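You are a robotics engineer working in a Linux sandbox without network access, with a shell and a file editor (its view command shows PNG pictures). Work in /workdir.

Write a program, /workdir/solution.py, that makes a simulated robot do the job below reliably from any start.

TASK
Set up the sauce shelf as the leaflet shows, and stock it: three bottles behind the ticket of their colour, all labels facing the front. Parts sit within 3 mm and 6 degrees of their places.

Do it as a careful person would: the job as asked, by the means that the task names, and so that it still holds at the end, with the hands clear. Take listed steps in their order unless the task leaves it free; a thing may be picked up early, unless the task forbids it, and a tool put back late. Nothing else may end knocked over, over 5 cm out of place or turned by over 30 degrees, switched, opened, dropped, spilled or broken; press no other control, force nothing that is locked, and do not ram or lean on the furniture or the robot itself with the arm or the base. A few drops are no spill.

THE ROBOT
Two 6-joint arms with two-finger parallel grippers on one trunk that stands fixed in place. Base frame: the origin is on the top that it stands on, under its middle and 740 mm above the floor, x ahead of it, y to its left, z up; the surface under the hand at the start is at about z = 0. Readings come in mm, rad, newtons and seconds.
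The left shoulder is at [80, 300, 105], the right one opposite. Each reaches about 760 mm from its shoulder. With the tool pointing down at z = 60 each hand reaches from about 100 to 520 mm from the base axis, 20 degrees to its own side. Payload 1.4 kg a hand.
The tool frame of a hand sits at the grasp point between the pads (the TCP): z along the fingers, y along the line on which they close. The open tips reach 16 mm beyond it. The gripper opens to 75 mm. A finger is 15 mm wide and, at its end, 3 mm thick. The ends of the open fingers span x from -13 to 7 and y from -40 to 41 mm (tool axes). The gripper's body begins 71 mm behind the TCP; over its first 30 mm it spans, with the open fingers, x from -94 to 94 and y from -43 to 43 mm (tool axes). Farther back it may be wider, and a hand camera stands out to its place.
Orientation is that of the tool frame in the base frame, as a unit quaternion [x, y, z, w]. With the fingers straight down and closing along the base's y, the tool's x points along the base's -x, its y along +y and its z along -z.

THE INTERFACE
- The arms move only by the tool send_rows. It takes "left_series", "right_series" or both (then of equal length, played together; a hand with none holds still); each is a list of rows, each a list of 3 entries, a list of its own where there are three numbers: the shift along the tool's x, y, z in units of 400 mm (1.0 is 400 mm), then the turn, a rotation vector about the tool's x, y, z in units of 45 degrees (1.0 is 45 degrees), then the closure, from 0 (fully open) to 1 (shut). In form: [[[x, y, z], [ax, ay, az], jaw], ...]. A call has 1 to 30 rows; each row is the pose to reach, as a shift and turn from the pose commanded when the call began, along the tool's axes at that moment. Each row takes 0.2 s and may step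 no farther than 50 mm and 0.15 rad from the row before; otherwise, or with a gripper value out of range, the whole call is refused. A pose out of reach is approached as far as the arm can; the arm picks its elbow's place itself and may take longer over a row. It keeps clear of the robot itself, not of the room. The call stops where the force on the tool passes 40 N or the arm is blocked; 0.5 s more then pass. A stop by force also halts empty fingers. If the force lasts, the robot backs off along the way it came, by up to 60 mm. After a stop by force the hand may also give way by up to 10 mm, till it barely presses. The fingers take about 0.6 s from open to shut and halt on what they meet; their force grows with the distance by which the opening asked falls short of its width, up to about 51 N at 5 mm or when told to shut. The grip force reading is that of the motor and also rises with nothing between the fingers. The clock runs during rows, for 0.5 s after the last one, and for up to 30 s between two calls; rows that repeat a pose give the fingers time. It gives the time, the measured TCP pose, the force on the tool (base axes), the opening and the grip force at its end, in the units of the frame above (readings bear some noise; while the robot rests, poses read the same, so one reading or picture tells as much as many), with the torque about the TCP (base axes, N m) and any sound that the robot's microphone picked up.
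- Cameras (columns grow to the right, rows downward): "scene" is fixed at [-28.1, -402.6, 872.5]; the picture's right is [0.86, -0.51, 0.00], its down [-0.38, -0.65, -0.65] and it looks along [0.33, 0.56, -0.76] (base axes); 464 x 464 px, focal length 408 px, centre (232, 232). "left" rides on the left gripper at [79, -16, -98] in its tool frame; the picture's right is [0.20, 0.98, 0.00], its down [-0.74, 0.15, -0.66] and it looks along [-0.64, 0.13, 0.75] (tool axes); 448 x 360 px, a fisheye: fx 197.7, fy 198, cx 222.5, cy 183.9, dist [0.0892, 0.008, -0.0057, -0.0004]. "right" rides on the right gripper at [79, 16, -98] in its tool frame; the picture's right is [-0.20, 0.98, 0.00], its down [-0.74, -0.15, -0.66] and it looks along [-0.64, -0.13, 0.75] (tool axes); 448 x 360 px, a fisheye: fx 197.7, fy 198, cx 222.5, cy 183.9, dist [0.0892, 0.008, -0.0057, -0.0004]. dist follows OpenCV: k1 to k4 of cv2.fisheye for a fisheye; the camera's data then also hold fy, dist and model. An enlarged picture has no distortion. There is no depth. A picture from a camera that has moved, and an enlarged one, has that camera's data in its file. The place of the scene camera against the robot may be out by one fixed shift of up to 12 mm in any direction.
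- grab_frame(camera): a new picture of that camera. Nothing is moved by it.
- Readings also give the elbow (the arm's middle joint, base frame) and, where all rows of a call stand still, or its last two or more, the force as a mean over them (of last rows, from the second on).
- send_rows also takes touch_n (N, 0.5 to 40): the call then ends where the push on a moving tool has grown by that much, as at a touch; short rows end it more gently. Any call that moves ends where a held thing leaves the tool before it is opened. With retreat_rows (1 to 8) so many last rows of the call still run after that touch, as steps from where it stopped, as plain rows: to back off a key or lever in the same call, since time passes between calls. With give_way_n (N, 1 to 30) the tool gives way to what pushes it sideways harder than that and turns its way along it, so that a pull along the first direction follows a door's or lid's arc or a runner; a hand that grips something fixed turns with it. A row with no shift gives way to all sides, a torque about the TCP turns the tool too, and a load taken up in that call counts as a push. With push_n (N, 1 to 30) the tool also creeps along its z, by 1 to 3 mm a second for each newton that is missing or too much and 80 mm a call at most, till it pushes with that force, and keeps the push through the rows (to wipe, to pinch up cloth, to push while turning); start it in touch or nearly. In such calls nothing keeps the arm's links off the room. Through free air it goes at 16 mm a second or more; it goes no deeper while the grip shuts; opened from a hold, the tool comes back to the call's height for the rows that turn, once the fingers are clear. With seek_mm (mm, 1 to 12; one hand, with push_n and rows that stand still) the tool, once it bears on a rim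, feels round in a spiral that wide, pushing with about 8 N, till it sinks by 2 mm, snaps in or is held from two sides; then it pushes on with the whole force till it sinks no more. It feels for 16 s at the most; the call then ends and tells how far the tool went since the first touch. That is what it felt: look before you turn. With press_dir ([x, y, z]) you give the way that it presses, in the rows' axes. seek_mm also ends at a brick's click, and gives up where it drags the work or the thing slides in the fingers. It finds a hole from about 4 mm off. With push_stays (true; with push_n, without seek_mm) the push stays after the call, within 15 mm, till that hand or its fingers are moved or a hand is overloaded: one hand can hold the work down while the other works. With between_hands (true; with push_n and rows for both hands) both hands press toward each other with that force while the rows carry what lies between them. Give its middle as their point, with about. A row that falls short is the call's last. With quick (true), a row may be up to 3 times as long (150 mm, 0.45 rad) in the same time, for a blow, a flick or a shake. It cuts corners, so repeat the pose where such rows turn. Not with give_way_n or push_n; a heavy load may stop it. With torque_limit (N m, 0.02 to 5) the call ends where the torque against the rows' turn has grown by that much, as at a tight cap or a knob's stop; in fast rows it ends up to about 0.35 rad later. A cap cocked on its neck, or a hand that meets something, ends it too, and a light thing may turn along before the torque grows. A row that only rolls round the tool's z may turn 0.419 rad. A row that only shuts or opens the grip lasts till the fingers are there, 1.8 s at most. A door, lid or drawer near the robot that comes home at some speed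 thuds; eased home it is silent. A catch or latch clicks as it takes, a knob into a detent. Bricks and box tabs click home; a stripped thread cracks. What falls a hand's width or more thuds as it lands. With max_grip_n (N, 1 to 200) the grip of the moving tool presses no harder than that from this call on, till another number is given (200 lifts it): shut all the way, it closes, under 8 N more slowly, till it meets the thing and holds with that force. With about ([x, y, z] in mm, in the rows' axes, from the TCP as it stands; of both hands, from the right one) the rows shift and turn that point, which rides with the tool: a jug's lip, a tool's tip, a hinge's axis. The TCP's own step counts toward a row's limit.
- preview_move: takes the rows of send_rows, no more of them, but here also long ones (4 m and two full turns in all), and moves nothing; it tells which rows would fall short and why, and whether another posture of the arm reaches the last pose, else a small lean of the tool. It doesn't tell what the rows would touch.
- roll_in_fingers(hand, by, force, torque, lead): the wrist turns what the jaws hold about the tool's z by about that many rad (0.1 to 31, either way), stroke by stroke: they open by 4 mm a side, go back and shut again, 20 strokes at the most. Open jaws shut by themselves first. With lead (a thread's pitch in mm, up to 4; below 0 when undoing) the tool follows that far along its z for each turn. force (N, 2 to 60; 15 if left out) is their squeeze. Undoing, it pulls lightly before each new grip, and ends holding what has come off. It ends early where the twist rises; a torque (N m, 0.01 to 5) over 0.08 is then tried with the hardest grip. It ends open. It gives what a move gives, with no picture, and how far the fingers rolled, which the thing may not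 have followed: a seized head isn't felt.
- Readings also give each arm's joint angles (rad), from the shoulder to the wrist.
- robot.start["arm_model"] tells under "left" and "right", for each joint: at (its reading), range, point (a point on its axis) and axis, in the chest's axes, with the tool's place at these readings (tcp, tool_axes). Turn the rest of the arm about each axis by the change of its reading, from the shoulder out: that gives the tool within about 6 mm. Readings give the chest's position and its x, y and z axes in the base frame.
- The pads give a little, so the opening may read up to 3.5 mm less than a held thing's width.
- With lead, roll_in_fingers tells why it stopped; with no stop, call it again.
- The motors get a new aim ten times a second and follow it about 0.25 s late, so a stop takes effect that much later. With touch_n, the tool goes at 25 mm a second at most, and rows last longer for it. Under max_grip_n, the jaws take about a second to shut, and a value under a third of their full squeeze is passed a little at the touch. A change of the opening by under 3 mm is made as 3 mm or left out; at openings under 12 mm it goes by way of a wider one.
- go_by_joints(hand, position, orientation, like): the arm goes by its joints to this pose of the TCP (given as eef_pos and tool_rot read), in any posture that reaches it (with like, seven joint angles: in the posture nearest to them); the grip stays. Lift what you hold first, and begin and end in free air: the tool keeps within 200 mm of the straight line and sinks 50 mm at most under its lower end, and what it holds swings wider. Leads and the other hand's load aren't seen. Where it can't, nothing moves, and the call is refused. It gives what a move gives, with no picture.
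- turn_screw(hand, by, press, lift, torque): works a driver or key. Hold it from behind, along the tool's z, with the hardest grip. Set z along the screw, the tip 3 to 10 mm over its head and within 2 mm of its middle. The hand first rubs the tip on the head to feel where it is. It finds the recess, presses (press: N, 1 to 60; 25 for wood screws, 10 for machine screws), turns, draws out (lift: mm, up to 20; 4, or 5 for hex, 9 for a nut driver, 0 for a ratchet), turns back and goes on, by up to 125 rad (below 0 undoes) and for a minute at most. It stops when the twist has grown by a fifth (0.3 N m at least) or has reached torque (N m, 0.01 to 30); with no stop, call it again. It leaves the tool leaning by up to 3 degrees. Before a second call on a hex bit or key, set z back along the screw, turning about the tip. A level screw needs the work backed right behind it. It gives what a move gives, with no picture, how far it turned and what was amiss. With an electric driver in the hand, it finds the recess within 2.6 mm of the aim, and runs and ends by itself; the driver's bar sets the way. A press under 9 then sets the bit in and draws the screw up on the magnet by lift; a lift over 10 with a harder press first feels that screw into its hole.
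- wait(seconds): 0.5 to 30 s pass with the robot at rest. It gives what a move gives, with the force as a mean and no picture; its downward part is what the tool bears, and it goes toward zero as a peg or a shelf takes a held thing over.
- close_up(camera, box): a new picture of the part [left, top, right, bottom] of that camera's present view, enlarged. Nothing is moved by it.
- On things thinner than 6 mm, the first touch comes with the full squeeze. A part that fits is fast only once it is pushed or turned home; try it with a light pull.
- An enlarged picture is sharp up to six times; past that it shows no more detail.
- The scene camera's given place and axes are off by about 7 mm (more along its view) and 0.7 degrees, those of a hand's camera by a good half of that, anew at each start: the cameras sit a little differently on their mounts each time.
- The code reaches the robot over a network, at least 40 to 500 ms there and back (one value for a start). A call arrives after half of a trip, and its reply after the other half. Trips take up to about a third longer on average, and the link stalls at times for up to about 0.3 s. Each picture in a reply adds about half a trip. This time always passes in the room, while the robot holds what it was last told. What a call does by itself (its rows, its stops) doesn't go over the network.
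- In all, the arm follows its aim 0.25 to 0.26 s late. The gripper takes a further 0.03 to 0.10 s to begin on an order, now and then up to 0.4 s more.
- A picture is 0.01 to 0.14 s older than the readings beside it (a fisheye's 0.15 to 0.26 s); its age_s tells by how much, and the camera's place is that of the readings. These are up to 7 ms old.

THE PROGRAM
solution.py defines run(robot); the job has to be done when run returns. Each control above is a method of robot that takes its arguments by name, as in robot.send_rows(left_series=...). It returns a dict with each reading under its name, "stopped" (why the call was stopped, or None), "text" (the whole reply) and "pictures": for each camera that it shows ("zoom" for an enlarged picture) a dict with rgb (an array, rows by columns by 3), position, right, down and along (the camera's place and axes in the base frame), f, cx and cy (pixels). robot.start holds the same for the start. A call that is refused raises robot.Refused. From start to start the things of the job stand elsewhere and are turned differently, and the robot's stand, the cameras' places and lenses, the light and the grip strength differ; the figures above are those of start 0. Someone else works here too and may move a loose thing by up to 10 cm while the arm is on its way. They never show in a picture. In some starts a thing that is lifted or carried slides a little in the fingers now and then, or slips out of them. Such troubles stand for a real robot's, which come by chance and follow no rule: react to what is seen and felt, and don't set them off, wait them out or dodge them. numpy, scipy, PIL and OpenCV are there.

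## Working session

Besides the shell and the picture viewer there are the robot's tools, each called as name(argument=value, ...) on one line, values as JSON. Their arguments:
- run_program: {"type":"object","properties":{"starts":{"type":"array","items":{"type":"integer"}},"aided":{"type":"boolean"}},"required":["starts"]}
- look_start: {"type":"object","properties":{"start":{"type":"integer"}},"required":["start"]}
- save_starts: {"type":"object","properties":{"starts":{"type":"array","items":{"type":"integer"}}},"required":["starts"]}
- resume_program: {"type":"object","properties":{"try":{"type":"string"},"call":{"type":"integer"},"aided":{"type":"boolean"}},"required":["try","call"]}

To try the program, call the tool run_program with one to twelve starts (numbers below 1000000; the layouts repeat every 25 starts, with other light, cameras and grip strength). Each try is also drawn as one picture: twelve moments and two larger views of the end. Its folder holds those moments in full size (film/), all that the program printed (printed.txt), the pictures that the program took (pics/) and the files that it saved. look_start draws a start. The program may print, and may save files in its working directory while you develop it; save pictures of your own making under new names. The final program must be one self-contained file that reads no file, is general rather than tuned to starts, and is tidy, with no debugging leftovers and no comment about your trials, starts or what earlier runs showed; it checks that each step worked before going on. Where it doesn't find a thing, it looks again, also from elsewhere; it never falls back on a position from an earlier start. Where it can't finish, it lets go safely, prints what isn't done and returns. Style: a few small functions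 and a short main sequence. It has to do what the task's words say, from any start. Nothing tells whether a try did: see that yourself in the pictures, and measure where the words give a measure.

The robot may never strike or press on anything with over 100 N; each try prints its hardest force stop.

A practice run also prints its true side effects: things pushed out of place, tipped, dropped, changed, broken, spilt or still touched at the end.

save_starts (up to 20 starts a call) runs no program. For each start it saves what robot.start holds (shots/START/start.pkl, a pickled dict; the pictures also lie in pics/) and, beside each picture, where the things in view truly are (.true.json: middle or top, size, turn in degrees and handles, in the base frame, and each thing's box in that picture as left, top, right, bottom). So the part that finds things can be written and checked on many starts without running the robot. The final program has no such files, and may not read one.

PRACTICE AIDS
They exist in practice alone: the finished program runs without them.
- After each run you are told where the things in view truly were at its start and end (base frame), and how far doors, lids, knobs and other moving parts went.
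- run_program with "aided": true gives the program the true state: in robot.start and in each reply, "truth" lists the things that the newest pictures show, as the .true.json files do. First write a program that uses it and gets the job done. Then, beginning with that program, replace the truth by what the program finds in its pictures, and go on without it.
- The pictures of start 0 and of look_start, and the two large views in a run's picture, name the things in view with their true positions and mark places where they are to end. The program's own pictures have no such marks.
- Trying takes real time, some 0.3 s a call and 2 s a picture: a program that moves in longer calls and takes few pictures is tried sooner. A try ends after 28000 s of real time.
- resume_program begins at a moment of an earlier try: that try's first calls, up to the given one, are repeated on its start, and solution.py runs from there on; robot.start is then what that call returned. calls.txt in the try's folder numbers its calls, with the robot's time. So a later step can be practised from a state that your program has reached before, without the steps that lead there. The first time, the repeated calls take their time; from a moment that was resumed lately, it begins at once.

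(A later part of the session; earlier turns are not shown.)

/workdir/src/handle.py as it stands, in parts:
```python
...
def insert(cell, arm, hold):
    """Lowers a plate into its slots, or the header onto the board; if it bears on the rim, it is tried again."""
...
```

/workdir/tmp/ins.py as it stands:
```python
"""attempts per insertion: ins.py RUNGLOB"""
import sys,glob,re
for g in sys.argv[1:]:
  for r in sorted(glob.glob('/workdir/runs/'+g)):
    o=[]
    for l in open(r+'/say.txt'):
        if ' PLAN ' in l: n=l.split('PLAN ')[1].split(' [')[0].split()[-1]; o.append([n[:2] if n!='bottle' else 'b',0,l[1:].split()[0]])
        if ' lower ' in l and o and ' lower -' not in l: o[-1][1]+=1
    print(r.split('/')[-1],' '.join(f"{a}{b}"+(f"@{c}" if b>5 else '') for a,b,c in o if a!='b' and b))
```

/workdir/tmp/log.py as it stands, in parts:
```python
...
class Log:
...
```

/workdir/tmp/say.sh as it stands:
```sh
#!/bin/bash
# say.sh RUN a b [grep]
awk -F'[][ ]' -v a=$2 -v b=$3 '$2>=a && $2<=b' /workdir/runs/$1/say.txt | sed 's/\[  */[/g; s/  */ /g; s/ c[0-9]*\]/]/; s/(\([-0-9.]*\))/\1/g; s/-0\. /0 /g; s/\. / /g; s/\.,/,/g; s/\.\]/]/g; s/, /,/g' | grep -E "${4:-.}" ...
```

```bash
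cd /workdir; python tmp/score.py '026_*'; python tmp/ins.py '026_*'
```

```text
026_start103 17 mild(-64, -44.5):[-0.9, 3.0, 0.0],-1 mild(-64, 58.5):[-1.8, 3.5, 0.0],1 medium(0, 58.5):[-1.7, 2.9, 0.0],2 medium(0, 7.0):[-3.1, 3.3, 0.0],-2 hot(64, 7.0):[-2.1, 0.6, 0.0],-12
026_start104 15 mild(-64, 7.0):[1.0, 4.1, 0.0],-1 mild(-64, 58.5):[-0.2, 3.6, 0.0],0 mild(-64, -44.5):[2.6, 1.5, 0.0],-1 medium(0, 58.5):[1.7, 3.1, 0.0],0 medium(0, -44.5):[-1.4, 2.1, 0.0],-1
026_start107 15 mild(-64, 58.5):[-1.0, 2.5, 0.0],0 medium(0, 7.0):[-1.0, 3.0, 0.0],1
026_start114 15 mild(-64, 58.5):[-0.3, 3.2, 0.0],-1 mild(-64, -44.5):[2.1, 3.2, 0.0],-3 medium(0, 7.0):[4.5, 2.2, 0.0],0
026_start117 16 front(0, -73):[173.1, 352.7, -5.0],-12 header(0, 88.7):[-0.5, 9.4, -136.0],0 price(-64, -92.3):[-194.4, -181.9, -17.0],-115 mild(-64, -44.5):[-45.5, -200.8, -36.0],-75 mild(-64, -44.5):[59.6, -151.8, -36.0],-160 mild(-64, -44.5):[172.5, -315.3, -36.0],-99 price(-64, -92.3):[-129.1, -40.7, -17.0],-115 medium(0, -44.5):[-151.2, -280.4, -36.0],-121 medium(0, -44.5):[-32.5, -228.9, -36.0],-50 medium(0, -44.5):[72.2, -184.0, -36.0],152 hot(64, -44.5):[-145.5, -123.8, -36.0],-65
026_start121 15 mild(-64, 7.0):[2.3, 4.8, 0.0],-1 mild(-64, -44.5):[0.9, 6.1, 0.0],2 medium(0, 58.5):[3.9, 0.8, 0.0],-1 medium(0, 7.0):[-0.5, 3.0, 0.0],0 medium(0, -44.5):[1.2, 2.5, 0.0],-1
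026_start122 15 mild(-64, -44.5):[-0.5, 3.1, 0.0],0 mild(-64, 7.0):[-0.3, 2.9, 0.0],-2 medium(0, -44.5):[-2.1, 2.4, 0.0],-2 medium(0, 7.0):[-1.8, 3.3, 0.0],-3 medium(0, 58.5):[0.4, 1.9, 0.0],-5
026_start124 15 mild(-64, 7.0):[1.9, 3.8, 0.0],-1 mild(-64, 58.5):[-1.3, 2.5, 0.0],0 medium(0, 7.0):[-1.4, 3.3, 0.0],0
026_start131 15 mild(-64, 58.5):[-0.0, 2.8, 0.0],-1 medium(0, 58.5):[-0.4, 4.0, 0.0],1 medium(0, 7.0):[-3.7, 3.5, 0.0],0
026_start133 15 back(0, 88.7):[0.1, 2.7, 0.0],0 header(0, 88.7):[0.6, 5.8, 0.0],0 mild(-64, 7.0):[1.3, 3.3, 0.0],1 mild(-64, 58.5):[1.3, 3.6, 0.0],0 mild(-64, -44.5):[3.4, 2.3, 0.0],0 medium(0, 58.5):[1.2, 3.7, 0.0],-1 medium(0, -44.5):[0.9, 5.1, 0.0],4 medium(0, 7.0):[-2.3, 5.8, 0.0],-2
026_start138 15 header(0, 88.7):[1.6, 2.0, 0.0],0 mild(-64, 7.0):[4.0, 4.5, 0.0],0 mild(-64, 58.5):[2.1, 3.7, 0.0],0 mild(-64, -44.5):[2.0, 5.8, 0.0],0 medium(0, 58.5):[3.4, 1.6, 0.0],-1 medium(0, 7.0):[5.2, 1.4, 0.0],-2 medium(0, -44.5):[2.9, 0.7, 0.0],-1
026_start148 15 price(-64, -92.3):[-122.4, -248.5, -17.0],-96 mild(-64, -44.5):[79.6, -234.7, -36.0],-44 mild(-64, -44.5):[144.4, -138.5, -36.0],-129 mild(-64, -44.5):[350.2, -169.8, -36.0],-59 medium(0, -44.5):[31.2, -315.2, -36.0],-104 medium(0, -44.5):[96.0, -219.0, -36.0],-19 medium(0, -44.5):[160.9, -122.9, -36.0],-149
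026_start103 di1 di1 di1 di1 bo3 he1 fe1 ti1 ti2 ti2
026_start104 di2 di1 di1 di1 bo1 he1 fe1 ti1 ti1 ti1
026_start107 di1 di1 di1 di1 bo1 he3 fe1 ti1 ti1 ti2 ti1 ti2
026_start114 di1 di1 di1 di1 bo1 he1 fe1 ti1 ti1 ti1
026_start117 di1 di1 di1 di1 bo1 he1
026_start121 di1 di1 di1 di1 di1 bo1 he1 fe1 ti1 ti1 ti1
026_start122 di1 di1 di1 di4 bo2 he1 fe1 ti1 ti3 ti1
026_start124 di1 di1 di1 di1 di1 di1 bo1 he1 fe1 ti3 ti1 ti1
026_start131 di1 di1 di1 di1 bo1 he1 fe1 ti1 ti1 ti1 ti1 ti1
026_start133 di1 di1 di1 di1 bo1 he3 fe1 ti1 ti1 ti1
026_start138 di1 di1 di1 di1 bo1 he1 fe1 ti1 ti1 ti1
026_start148 di1 di1 di1 di1 bo1 he1 fe1 ti1 ti6@288
```

```bash
cd /workdir && tmp/say.sh 026_start117 170 290 | grep -v "^\[[0-9]* [0-9]*s\] END" | head -120
```

```text
[170 346s] locate divider ok [(97,0.67),(97,0.7)] [0.4 0.2 -2.7] [-0.2 0.8 0.1]
[172 351s] HELD gap 2.1 [-0.9 0.9 1.3 0.2 -0.1 0 ]
[176 360s] locate deck ok [(403,0.82),(404,0.82)] [-2.2 -1.1 -0.1] [-0.1 0.3 -0.1]
[177 360s] locate divider ok [(48,0.97),(48,1.0)] [0.1 0.1 0.7] [-0.1 -0.3 0.2]
[179 366s] swoop [[-0.1,-0.3,14.5],[-0.1,0.0,14.7]] [3 5 -3 2 -5 -6]
[180 366s] locate deck ok [(183,0.92)] [-0.5 -1 0.8] [-0.2 0 0.2]
[180 366s] locate divider ok [(48,1.0),(48,1.0)] [-0.1 0 0.3] [0 -0.1 0 ]
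[180 366s] feet 1 [[-1.3,0.3,14.1],[-1.3,0.3,14.0]]
[181 370s] swoop [[-0.6,-0.1,14.0],[-0.6,-0.6,14.0]] [1 5 -5 1 -1 1]
[182 372s] lower 3.0 [[0.2,0.5,4.7],[0.2,-0.2,5.4]]
[182 372s] sinks True [[0.2,0.5,4.7],[0.2,-0.2,5.4]]
[183 373s] lower -2.0 [[0.4,0.6,0.7],[0.4,-0.2,1.6]]
[184 373s] locate deck ok [(123,0.97)] [-0.5 0.9 -0.7] [0.2 0.1 0 ]
[184 373s] locate divider ok [(46,0.97),(46,0.97)] [0 0 -0.1] [0 -0.1 0 ]
[184 373s] feet 1 [[1.3,1.0,0.9],[1.3,0.3,2.3]]
[188 379s] locate deck ok [(136,0.93)] [0.4 0.4 -0.1] [0 0 0.2]
[189 379s] locate divider ok [(69,0.88),(68,0.92)] [-0.1 0.6 0 ] [-0.3 0 -0.1]
[189 379s] SITS divider [-0.1 0.4 0 -0.3 0 -0.1]
[189 379s] MARK
[189 379s] RACK [0 0 0 0 0 0]
[189 379s] PLAN board [('l',0.96,([0,0,120]),30,5,([0,74])),('l',0.96,([0,0,120]),30,5,([14,74]))]
[191 387s] locate rack ok [(417,0.91),(418,0.9)] [0.5 2.3 -1.4] [0.3 0 -0.4]
[192 387s] locate board ok [(168,0.87),(168,0.88)] [-0.2 0.5 0.4] [0.4 0.1 0 ]
[194 393s] HELD gap 4.6 [-0.9 0.3 0 -0.3 0 0.1]
[198 401s] locate deck ok [(293,0.8),(294,0.78)] [-0.4 0.1 -1.2] [0.1 0.2 -0.1]
[199 401s] locate board ok [(73,0.88),(74,0.85)] [-0.3 -0.5 0.9] [-0.1 0.2 -0.1]
[201 408s] swoop [[-0.8,0.7,26.9],[-0.8,1.4,26.6]] [0 0 2 -6 -3 -3]
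[202 408s] locate deck ok [(129,0.96)] [0.4 -1.1 0.1] [-0.1 0 0 ]
[202 408s] locate board ok [(44,0.71),(44,0.71)] [0.3 0.1 0.2] [0 -0.1 0 ]
[202 408s] feet 1 [[-0.9,1.7,27.1],[-0.9,2.5,27.2]]
[203 411s] swoop [[-0.3,-0.6,26.3],[-0.3,-1.4,26.2]] [-3 2 0 -2 5 2]
[204 414s] swoop [[-0.8,-0.0,26.5],[-0.8,-0.7,26.4]] [4 1 1 -5 1 0]
[205 416s] lower 15.0 [[-0.5,1.0,14.7],[-0.5,0.5,14.7]]
[205 416s] sinks True [[-0.5,1.0,14.7],[-0.5,0.5,14.7]]
[206 418s] lower -2.0 [[-0.1,0.6,0.1],[-0.1,0.1,0.6]]
[207 418s] locate deck ok [(99,0.95)] [0.5 0.4 -0.7] [0 0 0.1]
[207 418s] locate board ok [(31,0.64),(31,0.72)] [-0.4 0.2 -0.2] [0.1 0.1 0.3]
[207 418s] feet 1 [[-0.8,0.2,0.7],[-0.8,0.1,0.9]]
[211 424s] locate deck ok [(53,1.0)] [-0.4 -0.1 -0.4] [0 0.1 0 ]
[212 424s] locate board ok [(164,0.76),(163,0.75)] [-0.1 0.4 0.2] [0.1 0 -0.1]
[212 424s] SITS board [0 0.2 0 0.1 0 -0.1]
[215 432s] locate deck ok [(397,0.83),(394,0.84)] [0.4 0.9 -1.4] [0 0.1 0.4]
[216 432s] locate board ok [(134,0.92),(134,0.93)] [-0.1 -0.2 -0.2] [0 0 0]
[216 432s] CHECK board [0 0.1 0 0.1 0 -0.1]
[216 432s] MARK
[216 432s] PLAN header [('l',0.96,([0,0,49]),30,12,([0,76])),('l',0.92,([0,0,49]),30,12,([-16,38]))]
[219 441s] locate rack ok [(347,0.87),(347,0.82)] [0 2.4 0.8] [0.6 0 0.1]
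[220 441s] locate header ok [(84,0.94),(84,0.94)] [-0.1 0.2 -0.2] [0.1 0.1 0.1]
[222 446s] HELD gap 11.2 [-0.2 0.3 1.9 0.1 0.3 0 ]
[226 454s] locate board NO [(0,0.0),(0,0.0)] [0 0 -0] [0 0 0]
[227 454s] locate deck ok [(202,0.76),(198,0.73)] [-0.5 -0.7 0.1] [-0.1 0.1 0 ]
[228 454s] locate header ok [(64,0.98),(65,1.0)] [0.9 -0.3 0.1] [-0.1 0 -0.2]
[232 466s] locate deck ok [(295,0.56),(301,0.58)] [2.1 3.8 3.3] [0.3 -0.4 0.2]
[233 466s] locate board ok [(36,0.92),(36,0.92)] [0.1 0.9 0 ] [0.3 0 0 ]
[233 466s] locate header ok [(62,0.9),(62,0.92)] [0.2 0.1 -0.1] [0.1 -0.1 0.1]
[234 466s] locate board NO [(89,0.19),(89,0.19)] [0 0 0] [0 0 -0]
[234 466s] locate header ok [(84,0.62),(84,0.61)] [0.1 0.9 1.4] [-0.1 -0.2 0.2]
[234 466s] feet 2 [[-1.0,-0.6,28.7],[-1.0,1.3,29.6]]
[235 471s] swoop [[-0.8,0.4,17.0],[-0.8,0.7,16.5]] [0 0 3 -5 -2 -2]
[236 471s] locate board ok [(34,0.88),(33,0.88)] [0.1 -1.4 0.2] [0 0 -0.2]
[236 471s] locate header ok [(61,0.96),(62,0.94)] [0 0 -0.2] [0 0 0]
[237 471s] locate board ok [(90,0.68),(91,0.71)] [-0.2 0.5 2 ] [-3 -0.1 0.1]
[237 471s] locate header ok [(84,0.62),(84,0.61)] [1.6 0.4 -0.4] [0 -0.1 0.1]
[237 471s] feet 2 [[0.9,-6.8,15.4],[0.9,-5.2,15.3]]
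[238 475s] swoop [[0.1,0.1,16.0],[0.1,-0.6,16.9]] [1 4 -2 0 -3 -0]
[239 477s] lower 5.0 [[-0.3,0.1,4.5],[-0.3,-1.9,4.6]]
[239 477s] sinks True [[-0.3,0.1,4.5],[-0.3,-1.9,4.6]]
[240 478s] lower -2.0 [[-0.4,0.4,-2.6],[-0.4,-1.7,-2.6]]
[241 478s] locate board NO [(0,0.0),(0,0.0)] [0 0 -0] [0 0 0]
[241 478s] locate header ok [(62,0.9),(64,0.79)] [-0.6 0.1 -0.1] [0 0.1 0.1]
[242 478s] locate board NO [(19,0.32),(18,0.5)] [0 0 -0] [0 0 -0]
[242 478s] locate header NO [(84,0.52),(84,0.52)] [0 0 0] [0 0 -0]
[242 478s] feet 2 [[-0.8,0.4,-2.5],[-0.8,-1.5,-2.8]]
[246 489s] SOUND ['heard: thud']
[248 492s] locate board NO [(0,0.0)] [0 0 0] [0 0 0]
[249 492s] locate header NO [(95,0.48),(67,0.37)] [0 0 -0] [0 0 0]
[249 492s] SITS header [0 0 0 0 0 0]
[251 498s] locate deck NO [(413,0.46),(390,0.45)] [0 0 -0] [0 0 -0]
[252 498s] locate header NO [(128,0.29),(128,0.32)] [0 0 -0] [0 0 0]
[254 502s] locate deck NO [(260,0.36),(263,0.34)] [0 0 -0] [0 0 -0]
[255 502s] locate header NO [(122,0.23),(122,0.26)] [0 0 0] [0 0 0]
[257 505s] locate deck NO [(236,0.31),(237,0.4)] [0 0 0] [0 0 -0]
[258 505s] locate header NO [(101,0.17),(96,0.18)] [0 0 0] [0 0 0]
[261 516s] locate rack ok [(378,0.73),(378,0.73)] [0.4 1.9 1.2] [0.2 -0.1 0.1]
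[262 516s] locate header NO [(78,0.02),(80,0.21)] [0 0 0] [0 0 -0]
[262 516s] CHECK header [0 0 0 0 0 0]
[262 516s] MARK
[262 516s] SETBACK no way was found to bring the header to its place
[266 524s] MARK
[266 524s] SETBACK no way was found to bring the header to its place
[269 526s] MARK
[269 526s] SETBACK no way was found to bring the header to its place
[272 529s] MARK
[272 529s] SETBACK no way was found to bring the header to its place
[275 532s] MARK
[275 532s] SETBACK no way was found to bring the header to its place
[278 535s] MARK
[278 535s] SETBACK no way was found to bring the header to its place
[281 538s] MARK
[281 538s] SETBACK no way was found to bring the header to its place
[284 540s] FINISHED
```

```bash
cd /workdir && python tmp/log.py 026_start117 232,233,234,236,237,242 3 420 >/dev/null 2>&1; cat tmp/t1.py | head -20; python tmp/t1.py 026_start117 back,header 225 250
```

```text
import sys; sys.path.insert(0,'tmp')
from log import *
run,name,a,b=sys.argv[1],sys.argv[2].split(','),int(sys.argv[3]),int(sys.argv[4])
G=Log(run); last=None
for l in G.snaps:
    if a<=l['call']<=b and l['truth']:
        th=l['truth']['things'] if isinstance(l['truth'],dict) else l['truth']
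        s=[(t['name'][:10],t['centre'],t['yaw'],t.get('size')) for t in th if any(n in t['name'] for n in name)]
        if s!=last: print(l['call'],*s)
        last=s
226 ('back board', [293.0, 277.0, 99.0], 20.0, [194.0, 5.0, 174.0]) ('header sig', [299.0, 262.0, 236.0], 19.0, [204.0, 12.0, 50.0])
232 ('back board', [293.0, 277.0, 99.0], 20.0, [194.0, 5.0, 174.0]) ('header sig', [292.0, 276.0, 226.0], 20.0, [204.0, 12.0, 50.0])
236 ('back board', [293.0, 277.0, 99.0], 20.0, [194.0, 5.0, 174.0]) ('header sig', [293.0, 279.0, 214.0], 20.0, [204.0, 12.0, 50.0])
241 ('back board', [294.0, 276.0, 99.0], 20.0, [194.0, 5.0, 174.0]) ('header sig', [290.0, 284.0, 195.0], 19.0, [204.0, 12.0, 50.0])
248 ('back board', [293.0, 277.0, 99.0], 20.0, [194.0, 5.0, 174.0]) ('header sig', [290.0, 285.0, 61.0], 20.0, [204.0, 12.0, 50.0])
```

View /workdir/tmp/a.png

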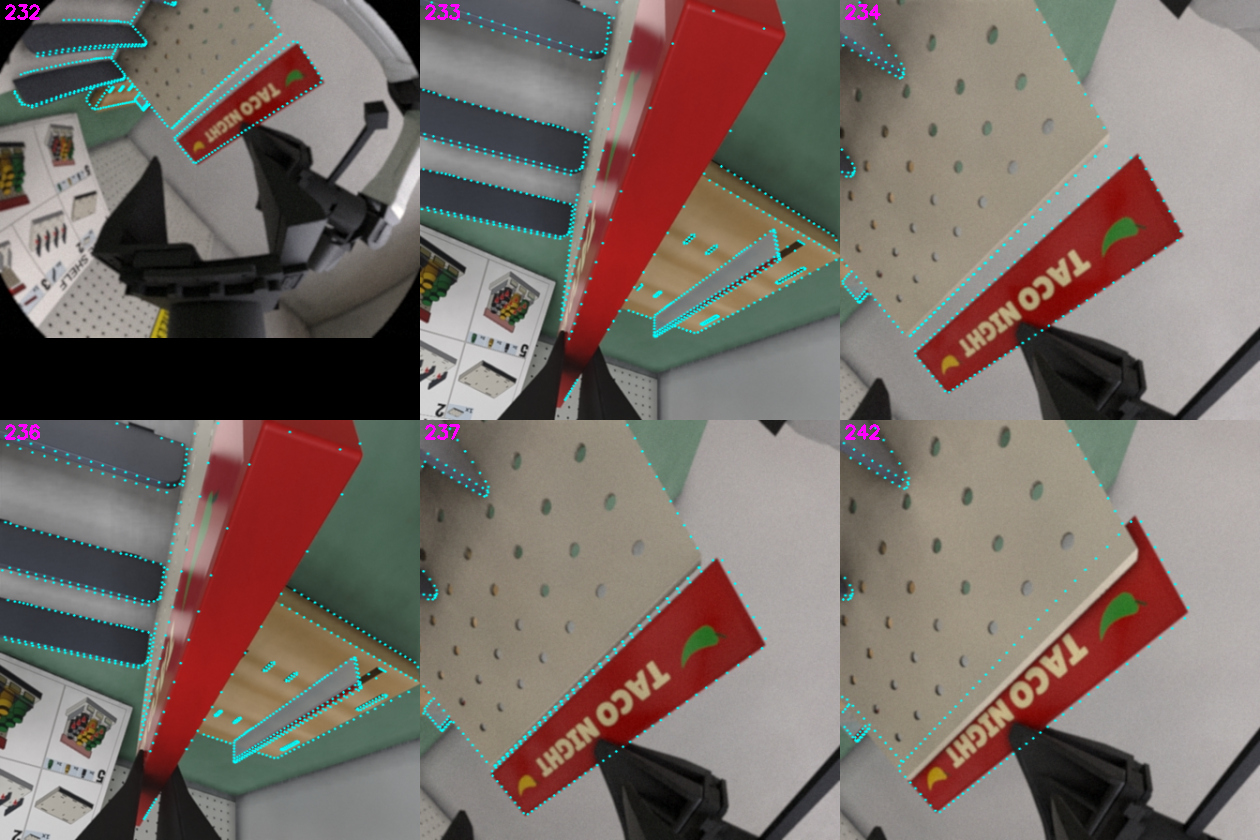

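```bash
cd /workdir && tmp/say.sh 026_start148 262 345 | grep -v "END" | head -100; python tmp/t1.py 026_start148 price 262 350
```

```text
[264 497s] locate deck ok [(101,0.97)] [-0.2 -0.3 -0.1] [-0.1 0 0.1]
[265 497s] locate fence ok [(87,0.85),(89,0.85)] [-0.2 0.4 0 ] [0.2 -0.1 -0.1]
[265 497s] SITS fence [-0.1 0.3 0 0.2 -0.1 -0.1]
[265 497s] MARK
[265 497s] PLAN yellow ticket [('l',0.96,([0,0,27]),0,3,([-5,62])),('l',0.7,([0,0,27]),0,3,([-5,62]))]
[267 504s] locate holder ok [(224,0.89),(225,0.89)] [4.4 -0.5 1.1] [0 -0.4 -0.3]
[268 504s] locate yellow ticket ok [(83,0.9),(83,0.97)] [-0.1 0.1 -0.9] [-0.8 0.1 0.1]
[270 509s] HELD gap 2.1 [0.9 1.5 -1.8 -0.1 -0.2 0 ]
[274 518s] locate deck ok [(538,0.76),(537,0.76)] [-1.6 1.5 -0.3] [0.1 0.2 0.3]
[275 518s] locate yellow ticket ok [(34,1.0),(34,1.0)] [1.3 0 0.6] [-0.2 -0.2 0 ]
[277 524s] swoop [[-0.7,-0.7,12.9],[-0.7,-0.7,12.9]] [1 1 -8 7 3 -2]
[278 524s] locate deck ok [(125,0.88)] [-0.1 -1.8 0.1] [-0.1 0 -0.3]
[278 524s] locate yellow ticket ok [(35,0.96),(35,0.96)] [0 0.1 0.1] [0 0 0.1]
[278 524s] feet 1 [[-0.3,1.0,12.8],[-0.3,1.2,12.8]]
[279 527s] swoop [[-0.4,1.3,14.4],[-0.4,1.4,14.4]] [2 1 -8 4 -5 -5]
[280 530s] swoop [[-0.0,-0.9,14.3],[-0.0,-1.0,14.2]] [-1 -2 -5 4 4 1]
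[281 532s] lower 3.0 [[0.2,-0.2,6.0],[0.2,-0.4,5.9]]
[281 532s] sinks True [[0.2,-0.2,6.0],[0.2,-0.4,5.9]]
[282 533s] lower -2.0 [[0.2,-0.7,0.0],[0.2,-0.9,0.0]]
[283 533s] locate deck ok [(113,0.75)] [0.3 -0.4 0.2] [-0.1 0 -0.1]
[283 533s] locate yellow ticket ok [(32,0.96),(30,1.0)] [-0.1 0 0.2] [0.1 0.1 0 ]
[283 533s] feet 1 [[-0.0,-0.3,-0.0],[-0.0,-0.5,-0.1]]
[287 538s] locate deck ok [(81,0.99)] [-1.2 0.8 -0.2] [0.4 0.2 0.1]
[288 538s] locate yellow ticket ok [(71,0.96),(71,1.0)] [0 -0.4 0.9] [-0.5 0.1 -0.4]
[288 538s] SITS yellow ticket [0.1 -0.2 0.5 -0.4 0.1 -0.3]
[288 538s] MARK
[288 538s] PLAN black ticket [('l',0.99,([0,0,27]),20,3,([-5,62])),('l',0.59,([0,0,27]),20,3,([-5,62]))]
[290 545s] locate holder ok [(175,0.97),(175,0.96)] [3 -1.2 2.1] [0 -0.5 0.6]
[291 545s] locate black ticket ok [(82,0.98),(82,1.0)] [0.1 0 -0.3] [-0.5 0 0.3]
[293 549s] HELD gap 2.1 [0 0.5 -1.6 0.2 0 0.1]
[297 558s] locate deck ok [(419,0.81),(420,0.8)] [-1.1 1.3 -0.6] [0 0.2 0.1]
[298 558s] locate black ticket ok [(27,0.95),(26,1.0)] [0.8 0 0.7] [-0.1 -0.2 0 ]
[300 564s] swoop [[-0.7,-0.8,14.6],[-0.7,-0.8,14.6]] [1 3 -3 2 3 -1]
[301 564s] locate deck ok [(211,0.82)] [0 -1.3 -0.1] [0.2 -0.1 -0.2]
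[301 564s] locate black ticket ok [(24,1.0),(16,1.0)] [-0.1 0 0 ] [0 0 -0]
[301 564s] feet 1 [[-0.5,0.9,14.8],[-0.5,0.9,14.8]]
[302 568s] swoop [[-0.6,1.1,13.6],[-0.6,1.2,13.5]] [-1 0 -2 -2 3 -0]
[303 570s] swoop [[1.2,-1.8,13.3],[1.2,-1.7,13.4]] [4 -4 -2 5 -2 -6]
[304 572s] lower 3.0 [[1.7,-2.0,11.7],[1.7,-2.0,11.8]]
[305 577s] sinks False [[2.9,-2.0,11.4],[2.9,-2.3,12.1]]
[306 580s] swoop [[-0.7,1.0,15.8],[-0.7,1.0,15.8]] [0 1 -4 2 1 -3]
[307 580s] locate deck ok [(218,0.83)] [-0.5 0.3 0.2] [0.1 0.1 0 ]
[307 580s] locate black ticket ok [(24,0.94),(16,0.98)] [0.3 0.1 8.5] [0 0.4 0 ]
[307 580s] feet 1 [[-0.0,0.9,24.4],[-0.0,0.9,24.3]]
[308 583s] swoop [[1.4,1.6,19.9],[1.4,1.7,20.1]] [-3 9 7 -9 -2 -0]
[309 586s] swoop [[2.1,0.7,19.3],[2.1,0.7,19.5]] [-4 12 20 -20 -7 3]
[310 588s] lower 3.0 [[2.4,0.3,18.6],[2.4,0.2,19.2]]
[311 594s] sinks False [[3.5,0.6,16.5],[3.5,0.4,17.8]]
[314 602s] locate deck ok [(430,0.64),(429,0.68)] [-1.8 1.8 0.6] [0.1 0 -0.6]
[315 602s] locate deck ok [(227,0.8)] [-0.7 -0.1 -1.7] [0 0.2 0.4]
[315 602s] locate black ticket ok [(20,0.78),(19,0.84)] [0.4 0 0.8] [0 0.9 -0.1]
[316 602s] locate deck NO [(113,0.53)] [0 0 0] [0 0 0]
[316 602s] locate black ticket NO [(73,0.4),(77,0.31)] [0 0 -0] [0 0 0]
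[316 602s] feet 2 [[6.4,-0.8,19.6],[6.4,-1.1,20.7]]
[317 606s] swoop [[1.0,-1.3,10.7],[1.0,-1.3,10.8]] [-1 8 10 -2 -11 -1]
[318 606s] locate deck ok [(182,0.84)] [0.2 -0.9 1 ] [-0.1 -0.1 -0.2]
[318 606s] locate black ticket ok [(14,0.77),(14,0.77)] [-0.2 0 0.2] [0 0.6 0 ]
[319 606s] locate deck NO [(130,0.53)] [0 0 -0] [0 0 0]
[319 606s] locate black ticket NO [(55,0.43),(71,0.44)] [0 0 -0] [0 0 -0]
[319 606s] feet 2 [[0.8,-0.3,9.8],[0.8,-0.2,9.7]]
[320 610s] swoop [[0.8,-0.4,11.2],[0.8,-0.4,11.3]] [-1 7 -3 18 -8 1]
[321 613s] swoop [[0.3,0.1,13.8],[0.3,0.2,13.6]] [-2 -1 5 11 -9 0]
[322 615s] lower 3.0 [[1.2,-0.3,9.7],[1.2,-0.2,9.7]]
[323 620s] sinks False [[1.1,-0.7,10.4],[1.1,-0.8,10.9]]
[324 623s] swoop [[0.4,-0.6,15.2],[0.4,-0.6,15.3]] [-3 2 4 14 -5 1]
[325 623s] locate deck ok [(198,0.8)] [-0.3 -0.3 0.2] [0 0 0]
[325 623s] locate black ticket ok [(15,0.9),(10,0.84)] [-0.2 0 0 ] [0 0.4 -0.1]
[326 623s] locate deck NO [(119,0.48)] [0 0 0] [0 0 -0]
[326 623s] locate black ticket NO [(61,0.46),(69,0.43)] [0 0 -0] [0 0 0]
[326 623s] feet 2 [[0.4,-0.3,15.2],[0.4,-0.3,15.1]]
[327 626s] lower 3.0 [[0.8,-0.8,9.8],[0.8,-0.9,9.9]]
[328 631s] sinks False [[0.6,-0.4,9.6],[0.6,-0.6,10.0]]
[329 634s] swoop [[-1.3,1.2,21.3],[-1.3,1.2,21.4]] [-4 14 17 -10 -7 4]
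[330 634s] locate deck ok [(234,0.85)] [0.1 0 -0.2] [0 0 0.1]
[330 634s] locate black ticket ok [(16,1.0),(18,0.92)] [0.1 0 -0.2] [0 -0.1 0 ]
[331 634s] locate deck NO [(130,0.57)] [0 0 -0] [0 0 0]
[331 634s] locate black ticket NO [(66,0.24),(70,0.53)] [0 0 0] [0 0 -0]
[331 634s] feet 2 [[-1.4,1.2,21.5],[-1.4,1.1,21.5]]
[332 637s] swoop [[-0.1,-0.7,9.8],[-0.1,-0.8,9.8]] [-2 9 3 9 -7 6]
[333 640s] swoop [[0.5,-0.9,12.7],[0.5,-0.8,12.6]] [0 2 6 10 -9 -1]
[334 642s] lower 3.0 [[0.5,-0.9,9.4],[0.5,-0.8,9.3]]
[335 647s] sinks False [[0.8,-0.6,9.7],[0.8,-0.6,10.1]]
[336 650s] swoop [[-0.0,-0.1,11.5],[-0.0,-0.2,11.2]] [1 -2 1 8 -5 2]
[337 653s] swoop [[3.0,0.4,20.6],[3.0,0.5,20.6]] [1 1 20 -15 -9 -1]
[338 656s] swoop [[0.5,-0.2,9.7],[0.5,-0.4,9.5]] [1 0 3 0 -3 3]
[339 657s] lower 3.0 [[0.4,-0.2,9.2],[0.4,-0.3,9.1]]
[340 662s] sinks False [[1.3,-0.0,9.5],[1.3,-0.3,9.9]]
[341 665s] swoop [[-0.1,-0.7,16.2],[-0.1,-0.6,16.5]] [1 4 2 9 -5 1]
[342 668s] swoop [[-1.9,0.5,21.0],[-1.9,0.6,21.1]] [1 12 19 -12 -9 -2]
[343 671s] swoop [[-2.6,1.2,20.3],[-2.6,1.1,20.6]] [1 20 20 -20 -14 3]
[345 674s] SETBACK the left arm stopped short (held back)
264 ('price tick', [96.0, -98.0, 30.0], -108.0, [48.0, 3.0, 46.0]) ('price tick', [143.0, 51.0, 30.0], -108.0, [48.0, 3.0, 46.0])
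274 ('price tick', [96.0, -97.0, 30.0], -107.0, [48.0, 3.0, 46.0]) ('price tick', [326.0, 106.0, 109.0], -11.0, [48.0, 3.0, 46.0])
278 ('price tick', [96.0, -97.0, 30.0], -107.0, [48.0, 3.0, 46.0]) ('price tick', [324.0, 112.0, 60.0], -11.0, [48.0, 3.0, 46.0])
283 ('price tick', [96.0, -97.0, 30.0], -107.0, [48.0, 3.0, 46.0]) ('price tick', [325.0, 111.0, 47.0], -11.0, [48.0, 3.0, 46.0])
290 ('price tick', [96.0, -97.0, 30.0], -107.0, [48.0, 3.0, 46.0]) ('price tick', [325.0, 111.0, 47.0], -11.0, [48.0, 3.0, 46.0]) ('price tick', [118.0, -23.0, 30.0], -106.0, [48.0, 3.0, 46.0])
297 ('price tick', [95.0, -97.0, 30.0], -107.0, [48.0, 3.0, 46.0]) ('price tick', [325.0, 111.0, 47.0], -11.0, [48.0, 3.0, 46.0]) ('price tick', [384.0, 93.0, 109.0], -11.0, [48.0, 3.0, 46.0])
301 ('price tick', [95.0, -97.0, 30.0], -107.0, [48.0, 3.0, 46.0]) ('price tick', [325.0, 111.0, 47.0], -11.0, [48.0, 3.0, 46.0]) ('price tick', [387.0, 100.0, 62.0], -11.0, [48.0, 3.0, 46.0])
307 ('price tick', [95.0, -97.0, 30.0], -107.0, [48.0, 3.0, 46.0]) ('price tick', [325.0, 111.0, 47.0], -11.0, [48.0, 3.0, 46.0]) ('price tick', [387.0, 100.0, 63.0], -11.0, [48.0, 3.0, 46.0])
314 ('price tick', [95.0, -97.0, 30.0], -107.0, [48.0, 3.0, 46.0]) ('price tick', [325.0, 111.0, 47.0], -11.0, [48.0, 3.0, 46.0]) ('price tick', [391.0, 97.0, 58.0], -11.0, [48.0, 3.0, 46.0])
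315 ('price tick', [95.0, -97.0, 30.0], -107.0, [48.0, 3.0, 46.0]) ('price tick', [325.0, 111.0, 47.0], -11.0, [48.0, 3.0, 46.0]) ('price tick', [392.0, 97.0, 58.0], -11.0, [48.0, 3.0, 46.0])
318 ('price tick', [95.0, -97.0, 30.0], -107.0, [48.0, 3.0, 46.0]) ('price tick', [325.0, 111.0, 47.0], -11.0, [48.0, 3.0, 46.0]) ('price tick', [387.0, 99.0, 48.0], -10.0, [48.0, 3.0, 46.0])
325 ('price tick', [95.0, -97.0, 30.0], -107.0, [48.0, 3.0, 46.0]) ('price tick', [325.0, 111.0, 47.0], -11.0, [48.0, 3.0, 46.0]) ('price tick', [387.0, 99.0, 53.0], -11.0, [48.0, 3.0, 46.0])
330 ('price tick', [95.0, -97.0, 30.0], -107.0, [48.0, 3.0, 46.0]) ('price tick', [325.0, 111.0, 47.0], -11.0, [48.0, 3.0, 46.0]) ('price tick', [385.0, 101.0, 59.0], -11.0, [48.0, 3.0, 46.0])
331 ('price tick', [95.0, -97.0, 30.0], -107.0, [48.0, 3.0, 46.0]) ('price tick', [325.0, 111.0, 47.0], -11.0, [48.0, 3.0, 46.0]) ('price tick', [385.0, 100.0, 59.0], -11.0, [48.0, 3.0, 46.0])
346 ('price tick', [95.0, -97.0, 30.0], -107.0, [48.0, 3.0, 46.0]) ('price tick', [325.0, 111.0, 47.0], -11.0, [48.0, 3.0, 46.0])
```

```bash
cd /workdir && python tmp/log.py 026_start148 298,301,307,314,315,316,318,319,346 3 400 >/dev/null 2>&1; tmp/say.sh 026_start148 344 368 | grep -v END | head -30; cat src/sight.py | sed -n 95,264p
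```

```text
[345 674s] SETBACK the left arm stopped short (held back)
[350 685s] MARK
[350 685s] SETBACK no way was found to bring the green ticket to its place
[352 687s] MARK
[352 687s] SETBACK no way was found to bring the green ticket to its place
[354 688s] MARK
[354 688s] SETBACK no way was found to bring the green ticket to its place
[356 690s] MARK
[356 690s] SETBACK no way was found to bring the green ticket to its place
[358 692s] MARK
[358 692s] SETBACK no way was found to bring the green ticket to its place
[360 694s] MARK
[360 694s] SETBACK no way was found to bring the green ticket to its place
[367 708s] FINISHED

def edges_in_view(picture, things, C, around):
    """The things' edge samples that show from C; around holds all things' poses in that frame.

    A last column tells which of them are outlines, which are nearly always seen."""
    E = np.vstack([np.c_[carry(around[t], t.shape.edges[:, :3]),
                         (t.shape.edges[:, 3:12].reshape(-1, 3) @ around[t][:3, :3].T).reshape(-1, 9),
                         t.shape.edges[:, 12], np.full(len(t.shape.edges), i)] for i, t in enumerate(things)])
    eye = inv(C)[:3, 3]
    to_eye = (eye - E[:, :3]) / norm(eye - E[:, :3])[:, None]
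    first, second = (E[:, 6:9] * to_eye).sum(1), (E[:, 9:12] * to_eye).sum(1)
    seen = np.choose(E[:, 12].astype(int), [(first > 0) | (second > 0), first * second < 0, first > 0.2])
    seen &= (abs((E[:, 3:6] * to_eye).sum(1)) < 0.97) & picture.shows(picture.project(carry(C, E[:, :3])))
    for other, T in around.items():
        own = E[:, 13] == (things.index(other) if other in things else -1)
        for these, margin in ((seen & ~own, 1.0), (seen & own, -0.4 - other.shape.boxes[0, 6] / 5)):
            if these.any():
                seen[these] = ~behind(E[these, :3], eye, T, other.shape.boxes, margin)
    E[:, 13] = (first * second < 0) | (E[:, 12] == RIM)
    return E[seen]


def pixel_motion(picture, C, points):
    """Pixels of a thing's points, and how they move with its twist."""
    P = carry(C, points)
    uv = picture.project(P)
    shift = (picture.project(P[:, None] + 0.05 * C[:3, :3].T) - uv[:, None]).swapaxes(1, 2) / 0.05
    return uv, np.concatenate([shift, np.cross(points[:, None], shift)], 2)


def steps_across(picture, C, E, doubt):
    """For each edge sample, the colour steps near it: offsets, weights and their bright sides."""
    uv, motion = pixel_motion(picture, C, E[:, :3])
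    along = (motion[:, :, :3] @ E[:, 3:6, None])[..., 0]
    along /= norm(along)[:, None] + 1e-9
    across = along[:, ::-1] * [-1, 1]
    across *= np.sign(np.einsum("ni,nij,nj->n", across, motion[:, :, :3], E[:, 9:12]) + 1e-9)[:, None]
    J = np.einsum("ni,nij->nj", across, motion)
    reach = np.clip(3 * norm(J @ doubt), 2.0, 16.0)
    s = np.arange(-np.ceil(reach.max()) - 1.25, np.ceil(reach.max()) + 1.3, 0.5)
    line = uv[:, None] + s[:, None] * across[:, None]
    profile = np.log(sum(sample(picture.smooth, line + k * along[:, None]) for k in (-1, 0, 1)) / 3 + 20)
    step, s = profile[:, 3:] - profile[:, :-3], (s[3:] + s[:-3]) / 2
    bright = step.mean(2)
    size = np.sqrt(bright ** 2 + 3 * step.var(2))
    size = np.where(E[:, 12:13] == RIM, np.maximum(bright, 0), size)
    a, b, c = size[:, :-2], size[:, 1:-1], size[:, 2:]
    offset = s[1:-1] + 0.25 * (a - c) / np.minimum(a - 2 * b + c, -1e-6)
    peak = (b >= a) & (b > c) & (abs(s[1:-1]) < reach[:, None]) & picture.shows(line[:, 2:-3])
    weight = peak * ramp(b, 0.02, 0.12) * (0.6 + 0.4 * ramp(b, 0.1, 0.5))
    best = np.argsort(-weight, 1)[:, :4 if reach.max() > 4 else 2]
    return J, *(np.take_along_axis(v, best, 1) for v in (offset * peak, weight, np.sign(bright[:, 1:-1])))


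def root(covariance):
    values, vectors = np.linalg.eigh(covariance)
    return vectors * np.sqrt(np.maximum(values, 0))


def nearest_steps(predicted, offset, weight, width):
    """Gives each sample to the colour steps near its predicted offset: their weight and mean."""
    share = weight * np.exp(-0.5 * ((offset - predicted[..., None]) / width) ** 2)
    return share.max(-1), (share ** 2 * offset).sum(-1) / ((share ** 2).sum(-1) + 1e-12)


def best_shift(J, offset, weight, rng):
    """The shift, in units of its doubt, that lays the most samples on colour steps."""
    wide, trust = np.percentile(norm(J), 70), min(1.0, 50 / len(J))
    z = np.zeros((1, 6))
    if wide > 0.7:
        z = np.vstack([z, 1.2 * rng.standard_normal((int(min(900, 120 * wide ** 2)), 6))])
    for width, keep in zip(np.geomspace(max(wide / 2.5, 0.9), 0.55, 6), (40, 20, 12, 8, 4, 1)):
        w, s = nearest_steps(z @ J.T, offset, weight, width)
        best = np.argsort(0.3 * (z * z).sum(1) - trust * w.sum(1))[:keep]
        w, s = w[best] * trust / width ** 2, s[best]
        z = np.linalg.solve((J.T * w[:, None]) @ J + np.eye(6), ((w * s) @ J)[..., None])[..., 0]
    return z[0]


Match = namedtuple("Match", "C H b count share")


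def match_edges(picture, things, C, doubt, around, rng):
    """Fits the things' edges to the picture, starting at C; doubt is a root of its covariance."""
    E = edges_in_view(picture, things, C, around)
    if len(E) < 8:
        return Match(C, None, None, 0, 0.0)
    for _ in range(5):
        wide = np.percentile(norm(pixel_motion(picture, C, E[:, :3])[1] @ doubt), 70)
        J, offset, weight, _ = steps_across(picture.shrunk(min(wide / 4, 8)) if wide > 5 else picture, C, E, doubt)
        C = C @ twist(doubt @ best_shift(J @ doubt, offset, weight, rng))
        doubt = doubt * min(1.0, max(0.35, 0.7 / wide))
        if wide < 1.0:
            break
    E = edges_in_view(picture, things, C, around)
    if len(E) < 8:
        return Match(C, None, None, 0, 0.0)
    J, offset, weight, bright = steps_across(picture, C, E, np.zeros((6, 6)))
    mm = norm(J[:, :3])
    w, s = nearest_steps(np.zeros(len(E)), offset, weight, np.hypot(0.6, 0.25 * mm)[:, None])
    share = np.average(w > 0.25, weights=0.3 + E[:, 13])
    w = w * min(1.0, 50 / len(E)) / (0.35 ** 2 + (0.15 * mm) ** 2)
    # Glare moves edges toward their dark side, and rounded corners move them inward.
    glare = np.take_along_axis(bright, abs(offset - s[:, None]).argmin(1)[:, None], 1)
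    J = np.c_[J, 0.25 * glare, SWELL * (J[:, :3] * (E[:, 6:9] + E[:, 9:12])).sum(1) * (E[:, 12] != RIM)]
    H, b = (J.T * w) @ J, J.T @ (w * s)
    bias = H[:6, 6:] @ np.linalg.inv(H[6:, 6:] + np.eye(2))
    H, b = H[:6, :6] - bias @ H[6:, :6], b[:6] - bias @ b[6:]
    blur = np.linalg.inv(np.eye(6) + H * spread(0.3 / np.median(mm), 0) ** 2)
    return Match(C, blur @ H, blur @ b, len(E), share)


def colour_score(maps, S, uv):
    return sum(sample(maps[int(c)], uv[..., S[:, 3] == c, :]) @ S[S[:, 3] == c, 4] for c in set(S[:, 3]))


def match_colours(picture, S, C, doubt, rng):
    """Narrows a wide doubt down by the colour spots S; returns the new pose and doubt."""
    maps = [m * picture.clear for m in picture.colours()]
    z, scatter = np.zeros(6), 1.3 * np.eye(6)
    for _ in range(7):
        uv, motion = pixel_motion(picture, C @ twist(doubt @ z), S[:, :3])
        blur = max(0.8, 0.2 * np.median(norm(motion @ doubt @ scatter)))
        blurred = {c: cv2.GaussianBlur(maps[int(c)], (0, 0), blur) for c in set(S[:, 3])}
        tries = rng.standard_normal((1500, 6)) @ scatter.T
        score = colour_score(blurred, S, uv + (tries @ (motion @ doubt).reshape(-1, 6).T).reshape(1500, -1, 2))
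        best = tries[np.argsort(0.006 * ((z + tries) ** 2).sum(1) - score / abs(S[:, 4]).sum() * 2)[:60]]
        z, scatter = z + best.mean(0), root(np.cov(best.T) + 0.15 * scatter @ scatter.T)
    pixels_left = max(3.0, 3.0 * np.median(norm(motion[..., :3])))
    return C @ twist(doubt @ z), doubt * min(1.0, pixels_left / np.median(norm(motion @ doubt)))


def score_map(pictures, S, middle, span, yaws, cell):
    """How well the spots S fit the pictures at each yaw and each place of a square of the bench."""
    pad = int(norm(S[:, :2]).max() / cell) + 1
    size = int(2 * span / cell) + 1
    axis = (np.arange(size + 2 * pad) - pad) * cell - span
    grid = np.stack(np.meshgrid(middle[0] + axis, middle[1] + axis, [0.0], indexing="ij"), -1)[:, :, 0]
    levels = np.round(S[:, 2] / 6) * 6
    layers = {key: 0.0 for key in zip(levels, S[:, 3])}
    cover = {level: 0.4 for level in levels}
    for picture in pictures:
        maps = picture.colours()
        for level in cover:
            points = (grid + [0, 0, level]).astype(np.float32)
            uv, rays = picture.see(points), points - picture.T[:3, 3]
            seen = picture.shows(uv) * ramp(-rays[..., 2] / norm(rays), 0.15, 0.5)
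            cover[level] = cover[level] + seen
            for colour in set(S[levels == level, 3]):
                layers[level, colour] = layers[level, colour] + seen * sample(maps[int(colour)], uv)
    layers = {key: cv2.GaussianBlur(np.float32(layer / cover[key[0]]), (0, 0), 0.7) for key, layer in layers.items()}
    scores = np.zeros((len(yaws), size, size), np.float32)
    for score, yaw in zip(scores, yaws):
        shifts = np.round(carry(flat(0, 0, yaw), S[:, :3])[:, :2] / cell).astype(int) + pad
        for (i, j), level, spot in zip(shifts, levels, S):
            score += np.float32(spot[4]) * layers[level, spot[3]][i:i + size, j:j + size]
    return scores / S[S[:, 4] > 0, 4].sum(), grid[pad:-pad, pad:-pad]


def likely_places(pictures, S, middle, span, yaws, cell, count=1, apart=45.0, taken=None):
    """The best places for a thing with the spots S, as (score, pose); taken rules points out."""
    scores, grid = score_map(pictures, S, middle, span, yaws, cell)
    best, found = scores.max(0), []
    if taken:
        best[taken(grid.reshape(-1, 3)).reshape(best.shape)] = -9
    for _ in range(count):
        i, j = np.unravel_index(best.argmax(), best.shape)
        found.append((best[i, j], flat(*grid[i, j, :2], yaws[scores[:, i, j].argmax()])))
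        best[norm(grid - grid[i, j]) < apart] = -9
    return found
```

View /workdir/tmp/a.png

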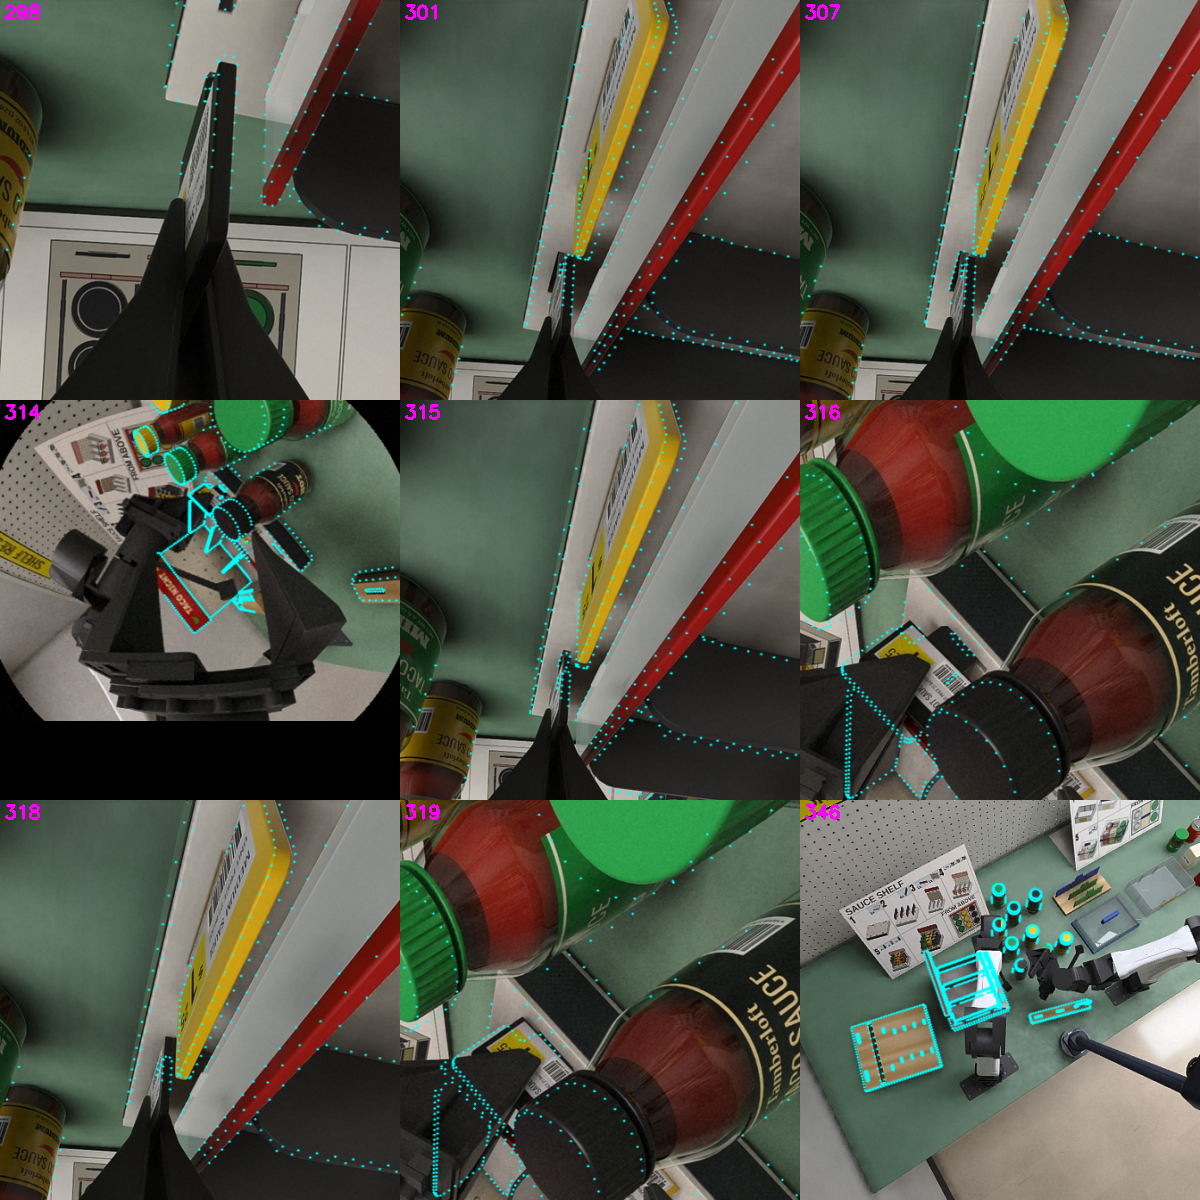

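```bash
cd /workdir && sed -n 1,75p tmp/log.py; cat > tmp/z6.py <<'EOF'
import sys; sys.path.insert(0,'/workdir/tmp')
from log import *
G=Log('026_start148'); m=[l for l in G.marks if l['call']==350][0] if hasattr(G,'marks') else None
print(m and m.keys())
EOF
python tmp/z6.py
```

```text
import pickle,sys,json,time,glob,os
sys.path[:0]=['/workdir/tmp','/workdir/src']
from dev import overlay,truth,xyy,true_frames,Image,mont
import importlib
for _m in 'survey plan handle job'.split():
    if os.path.exists(f'/workdir/src/{_m}.py'): globals().update({k:v for k,v in vars(importlib.import_module(_m)).items() if not k.startswith('__')})
SHAPES={s.name:s for s in [DECK,RACK,HOLDER,DIVIDER,FENCE,BOARD,HEADER,ANY_TICKET,*TICKETS.values(),*BOTTLES.values()]}
SHAPES['ticket holder']=HOLDER
class Log:
    def __init__(s,run):
        run=run if '/' in run else glob.glob(f'/workdir/runs/{run}')[0]; s.run=run; s.L=[]; s.number=int(run.split('start')[-1].split('_')[0])
        with open(run+'/log.pkl','rb') as f:
            try:
                while True: s.L.append(pickle.load(f))
            except (EOFError,pickle.UnpicklingError): pass
        s.start=s.L[0]['reply']; s.snaps=[l for l in s.L if l['kind']=='snap']; s.calls={l['call']:l for l in s.L if l['kind']=='call'}
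    def grab_frame(s,camera,**k): return {'pictures':{camera:s.now['data'],'zoom':s.now['data']}}
    close_up=grab_frame
    def cell(s,l):
        c=Cell(s); S=l['state']; c.belief.x,c.belief.P=S['x'].copy(),S['P'].copy(); c.bounds=dict(S['bounds'])
        for d in S['things']:
            f=Frame(Belief(),None,d['local'],np.zeros(6)); f.belief,f.shape,f.part,f.local=c.belief,SHAPES[d['name']],d['part'],d['local']; vars(f).update(d['extra']); c.things.append(f)
        for f,d in zip(c.things,S['things']): f.parent=None if d['parent'] is None else c.arms[d['parent']] if isinstance(d['parent'],str) else c.things[d['parent']]
        for k,d in S['cams'].items(): c.cameras[k].white=d['white']; c.cameras[k].local=d['local']; vars(c.cameras[k]).update(d['extra'])
        for k,d in S['arms'].items(): a=c.arms[k]; vars(a).update(d); a.held=None if d['held'] is None else c.things[d['held']]
        for a in c.arms.values(): a.grasp=a.grasp and Grasp(*a.grasp)
        for f,d in zip(c.things,S['things']): f.home=d.get('home') and Place(None if d['home'][0] is None else c.things[d['home'][0]],d['home'][1])
        for n,sh in(('deck',DECK),('rack',RACK),('holder',HOLDER)): setattr(c,n,next((t for t in c.things if t.shape is sh),None))
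        return c
    def at(s,l):
        if isinstance(l,int): l=min(s.snaps,key=lambda x:abs(x['call']-l))
        s.now=l; c=s.cell(l); return c,c.snap(l['cam'],l['box'])
    def end(s): return s.cell([l for l in s.L if 'state' in l][-1])
def show(run,calls,out='/workdir/tmp/a.png',cols=4,size=448,lines=True):
    G=Log(run); ims=[]
    for l in G.snaps:
        if calls[0]<=l['call']<=calls[1] if isinstance(calls,tuple) else l['call'] in calls:
            c,p=G.at(l); ims.append((l['call'],overlay(c,p,k=max(1,size//440),mask=False) if lines else p.rgb))
    mont(ims[:cols*4],out,cols=cols,size=size)
if __name__=='__main__':
    a=sys.argv[2]; calls=tuple(map(int,a.split('-'))) if '-' in a else list(map(int,a.split(',')))
    show(sys.argv[1],calls,cols=int(sys.argv[3]) if len(sys.argv)>3 else 4,size=int(sys.argv[4]) if len(sys.argv)>4 else 448,lines=len(sys.argv)<=5)
None
```

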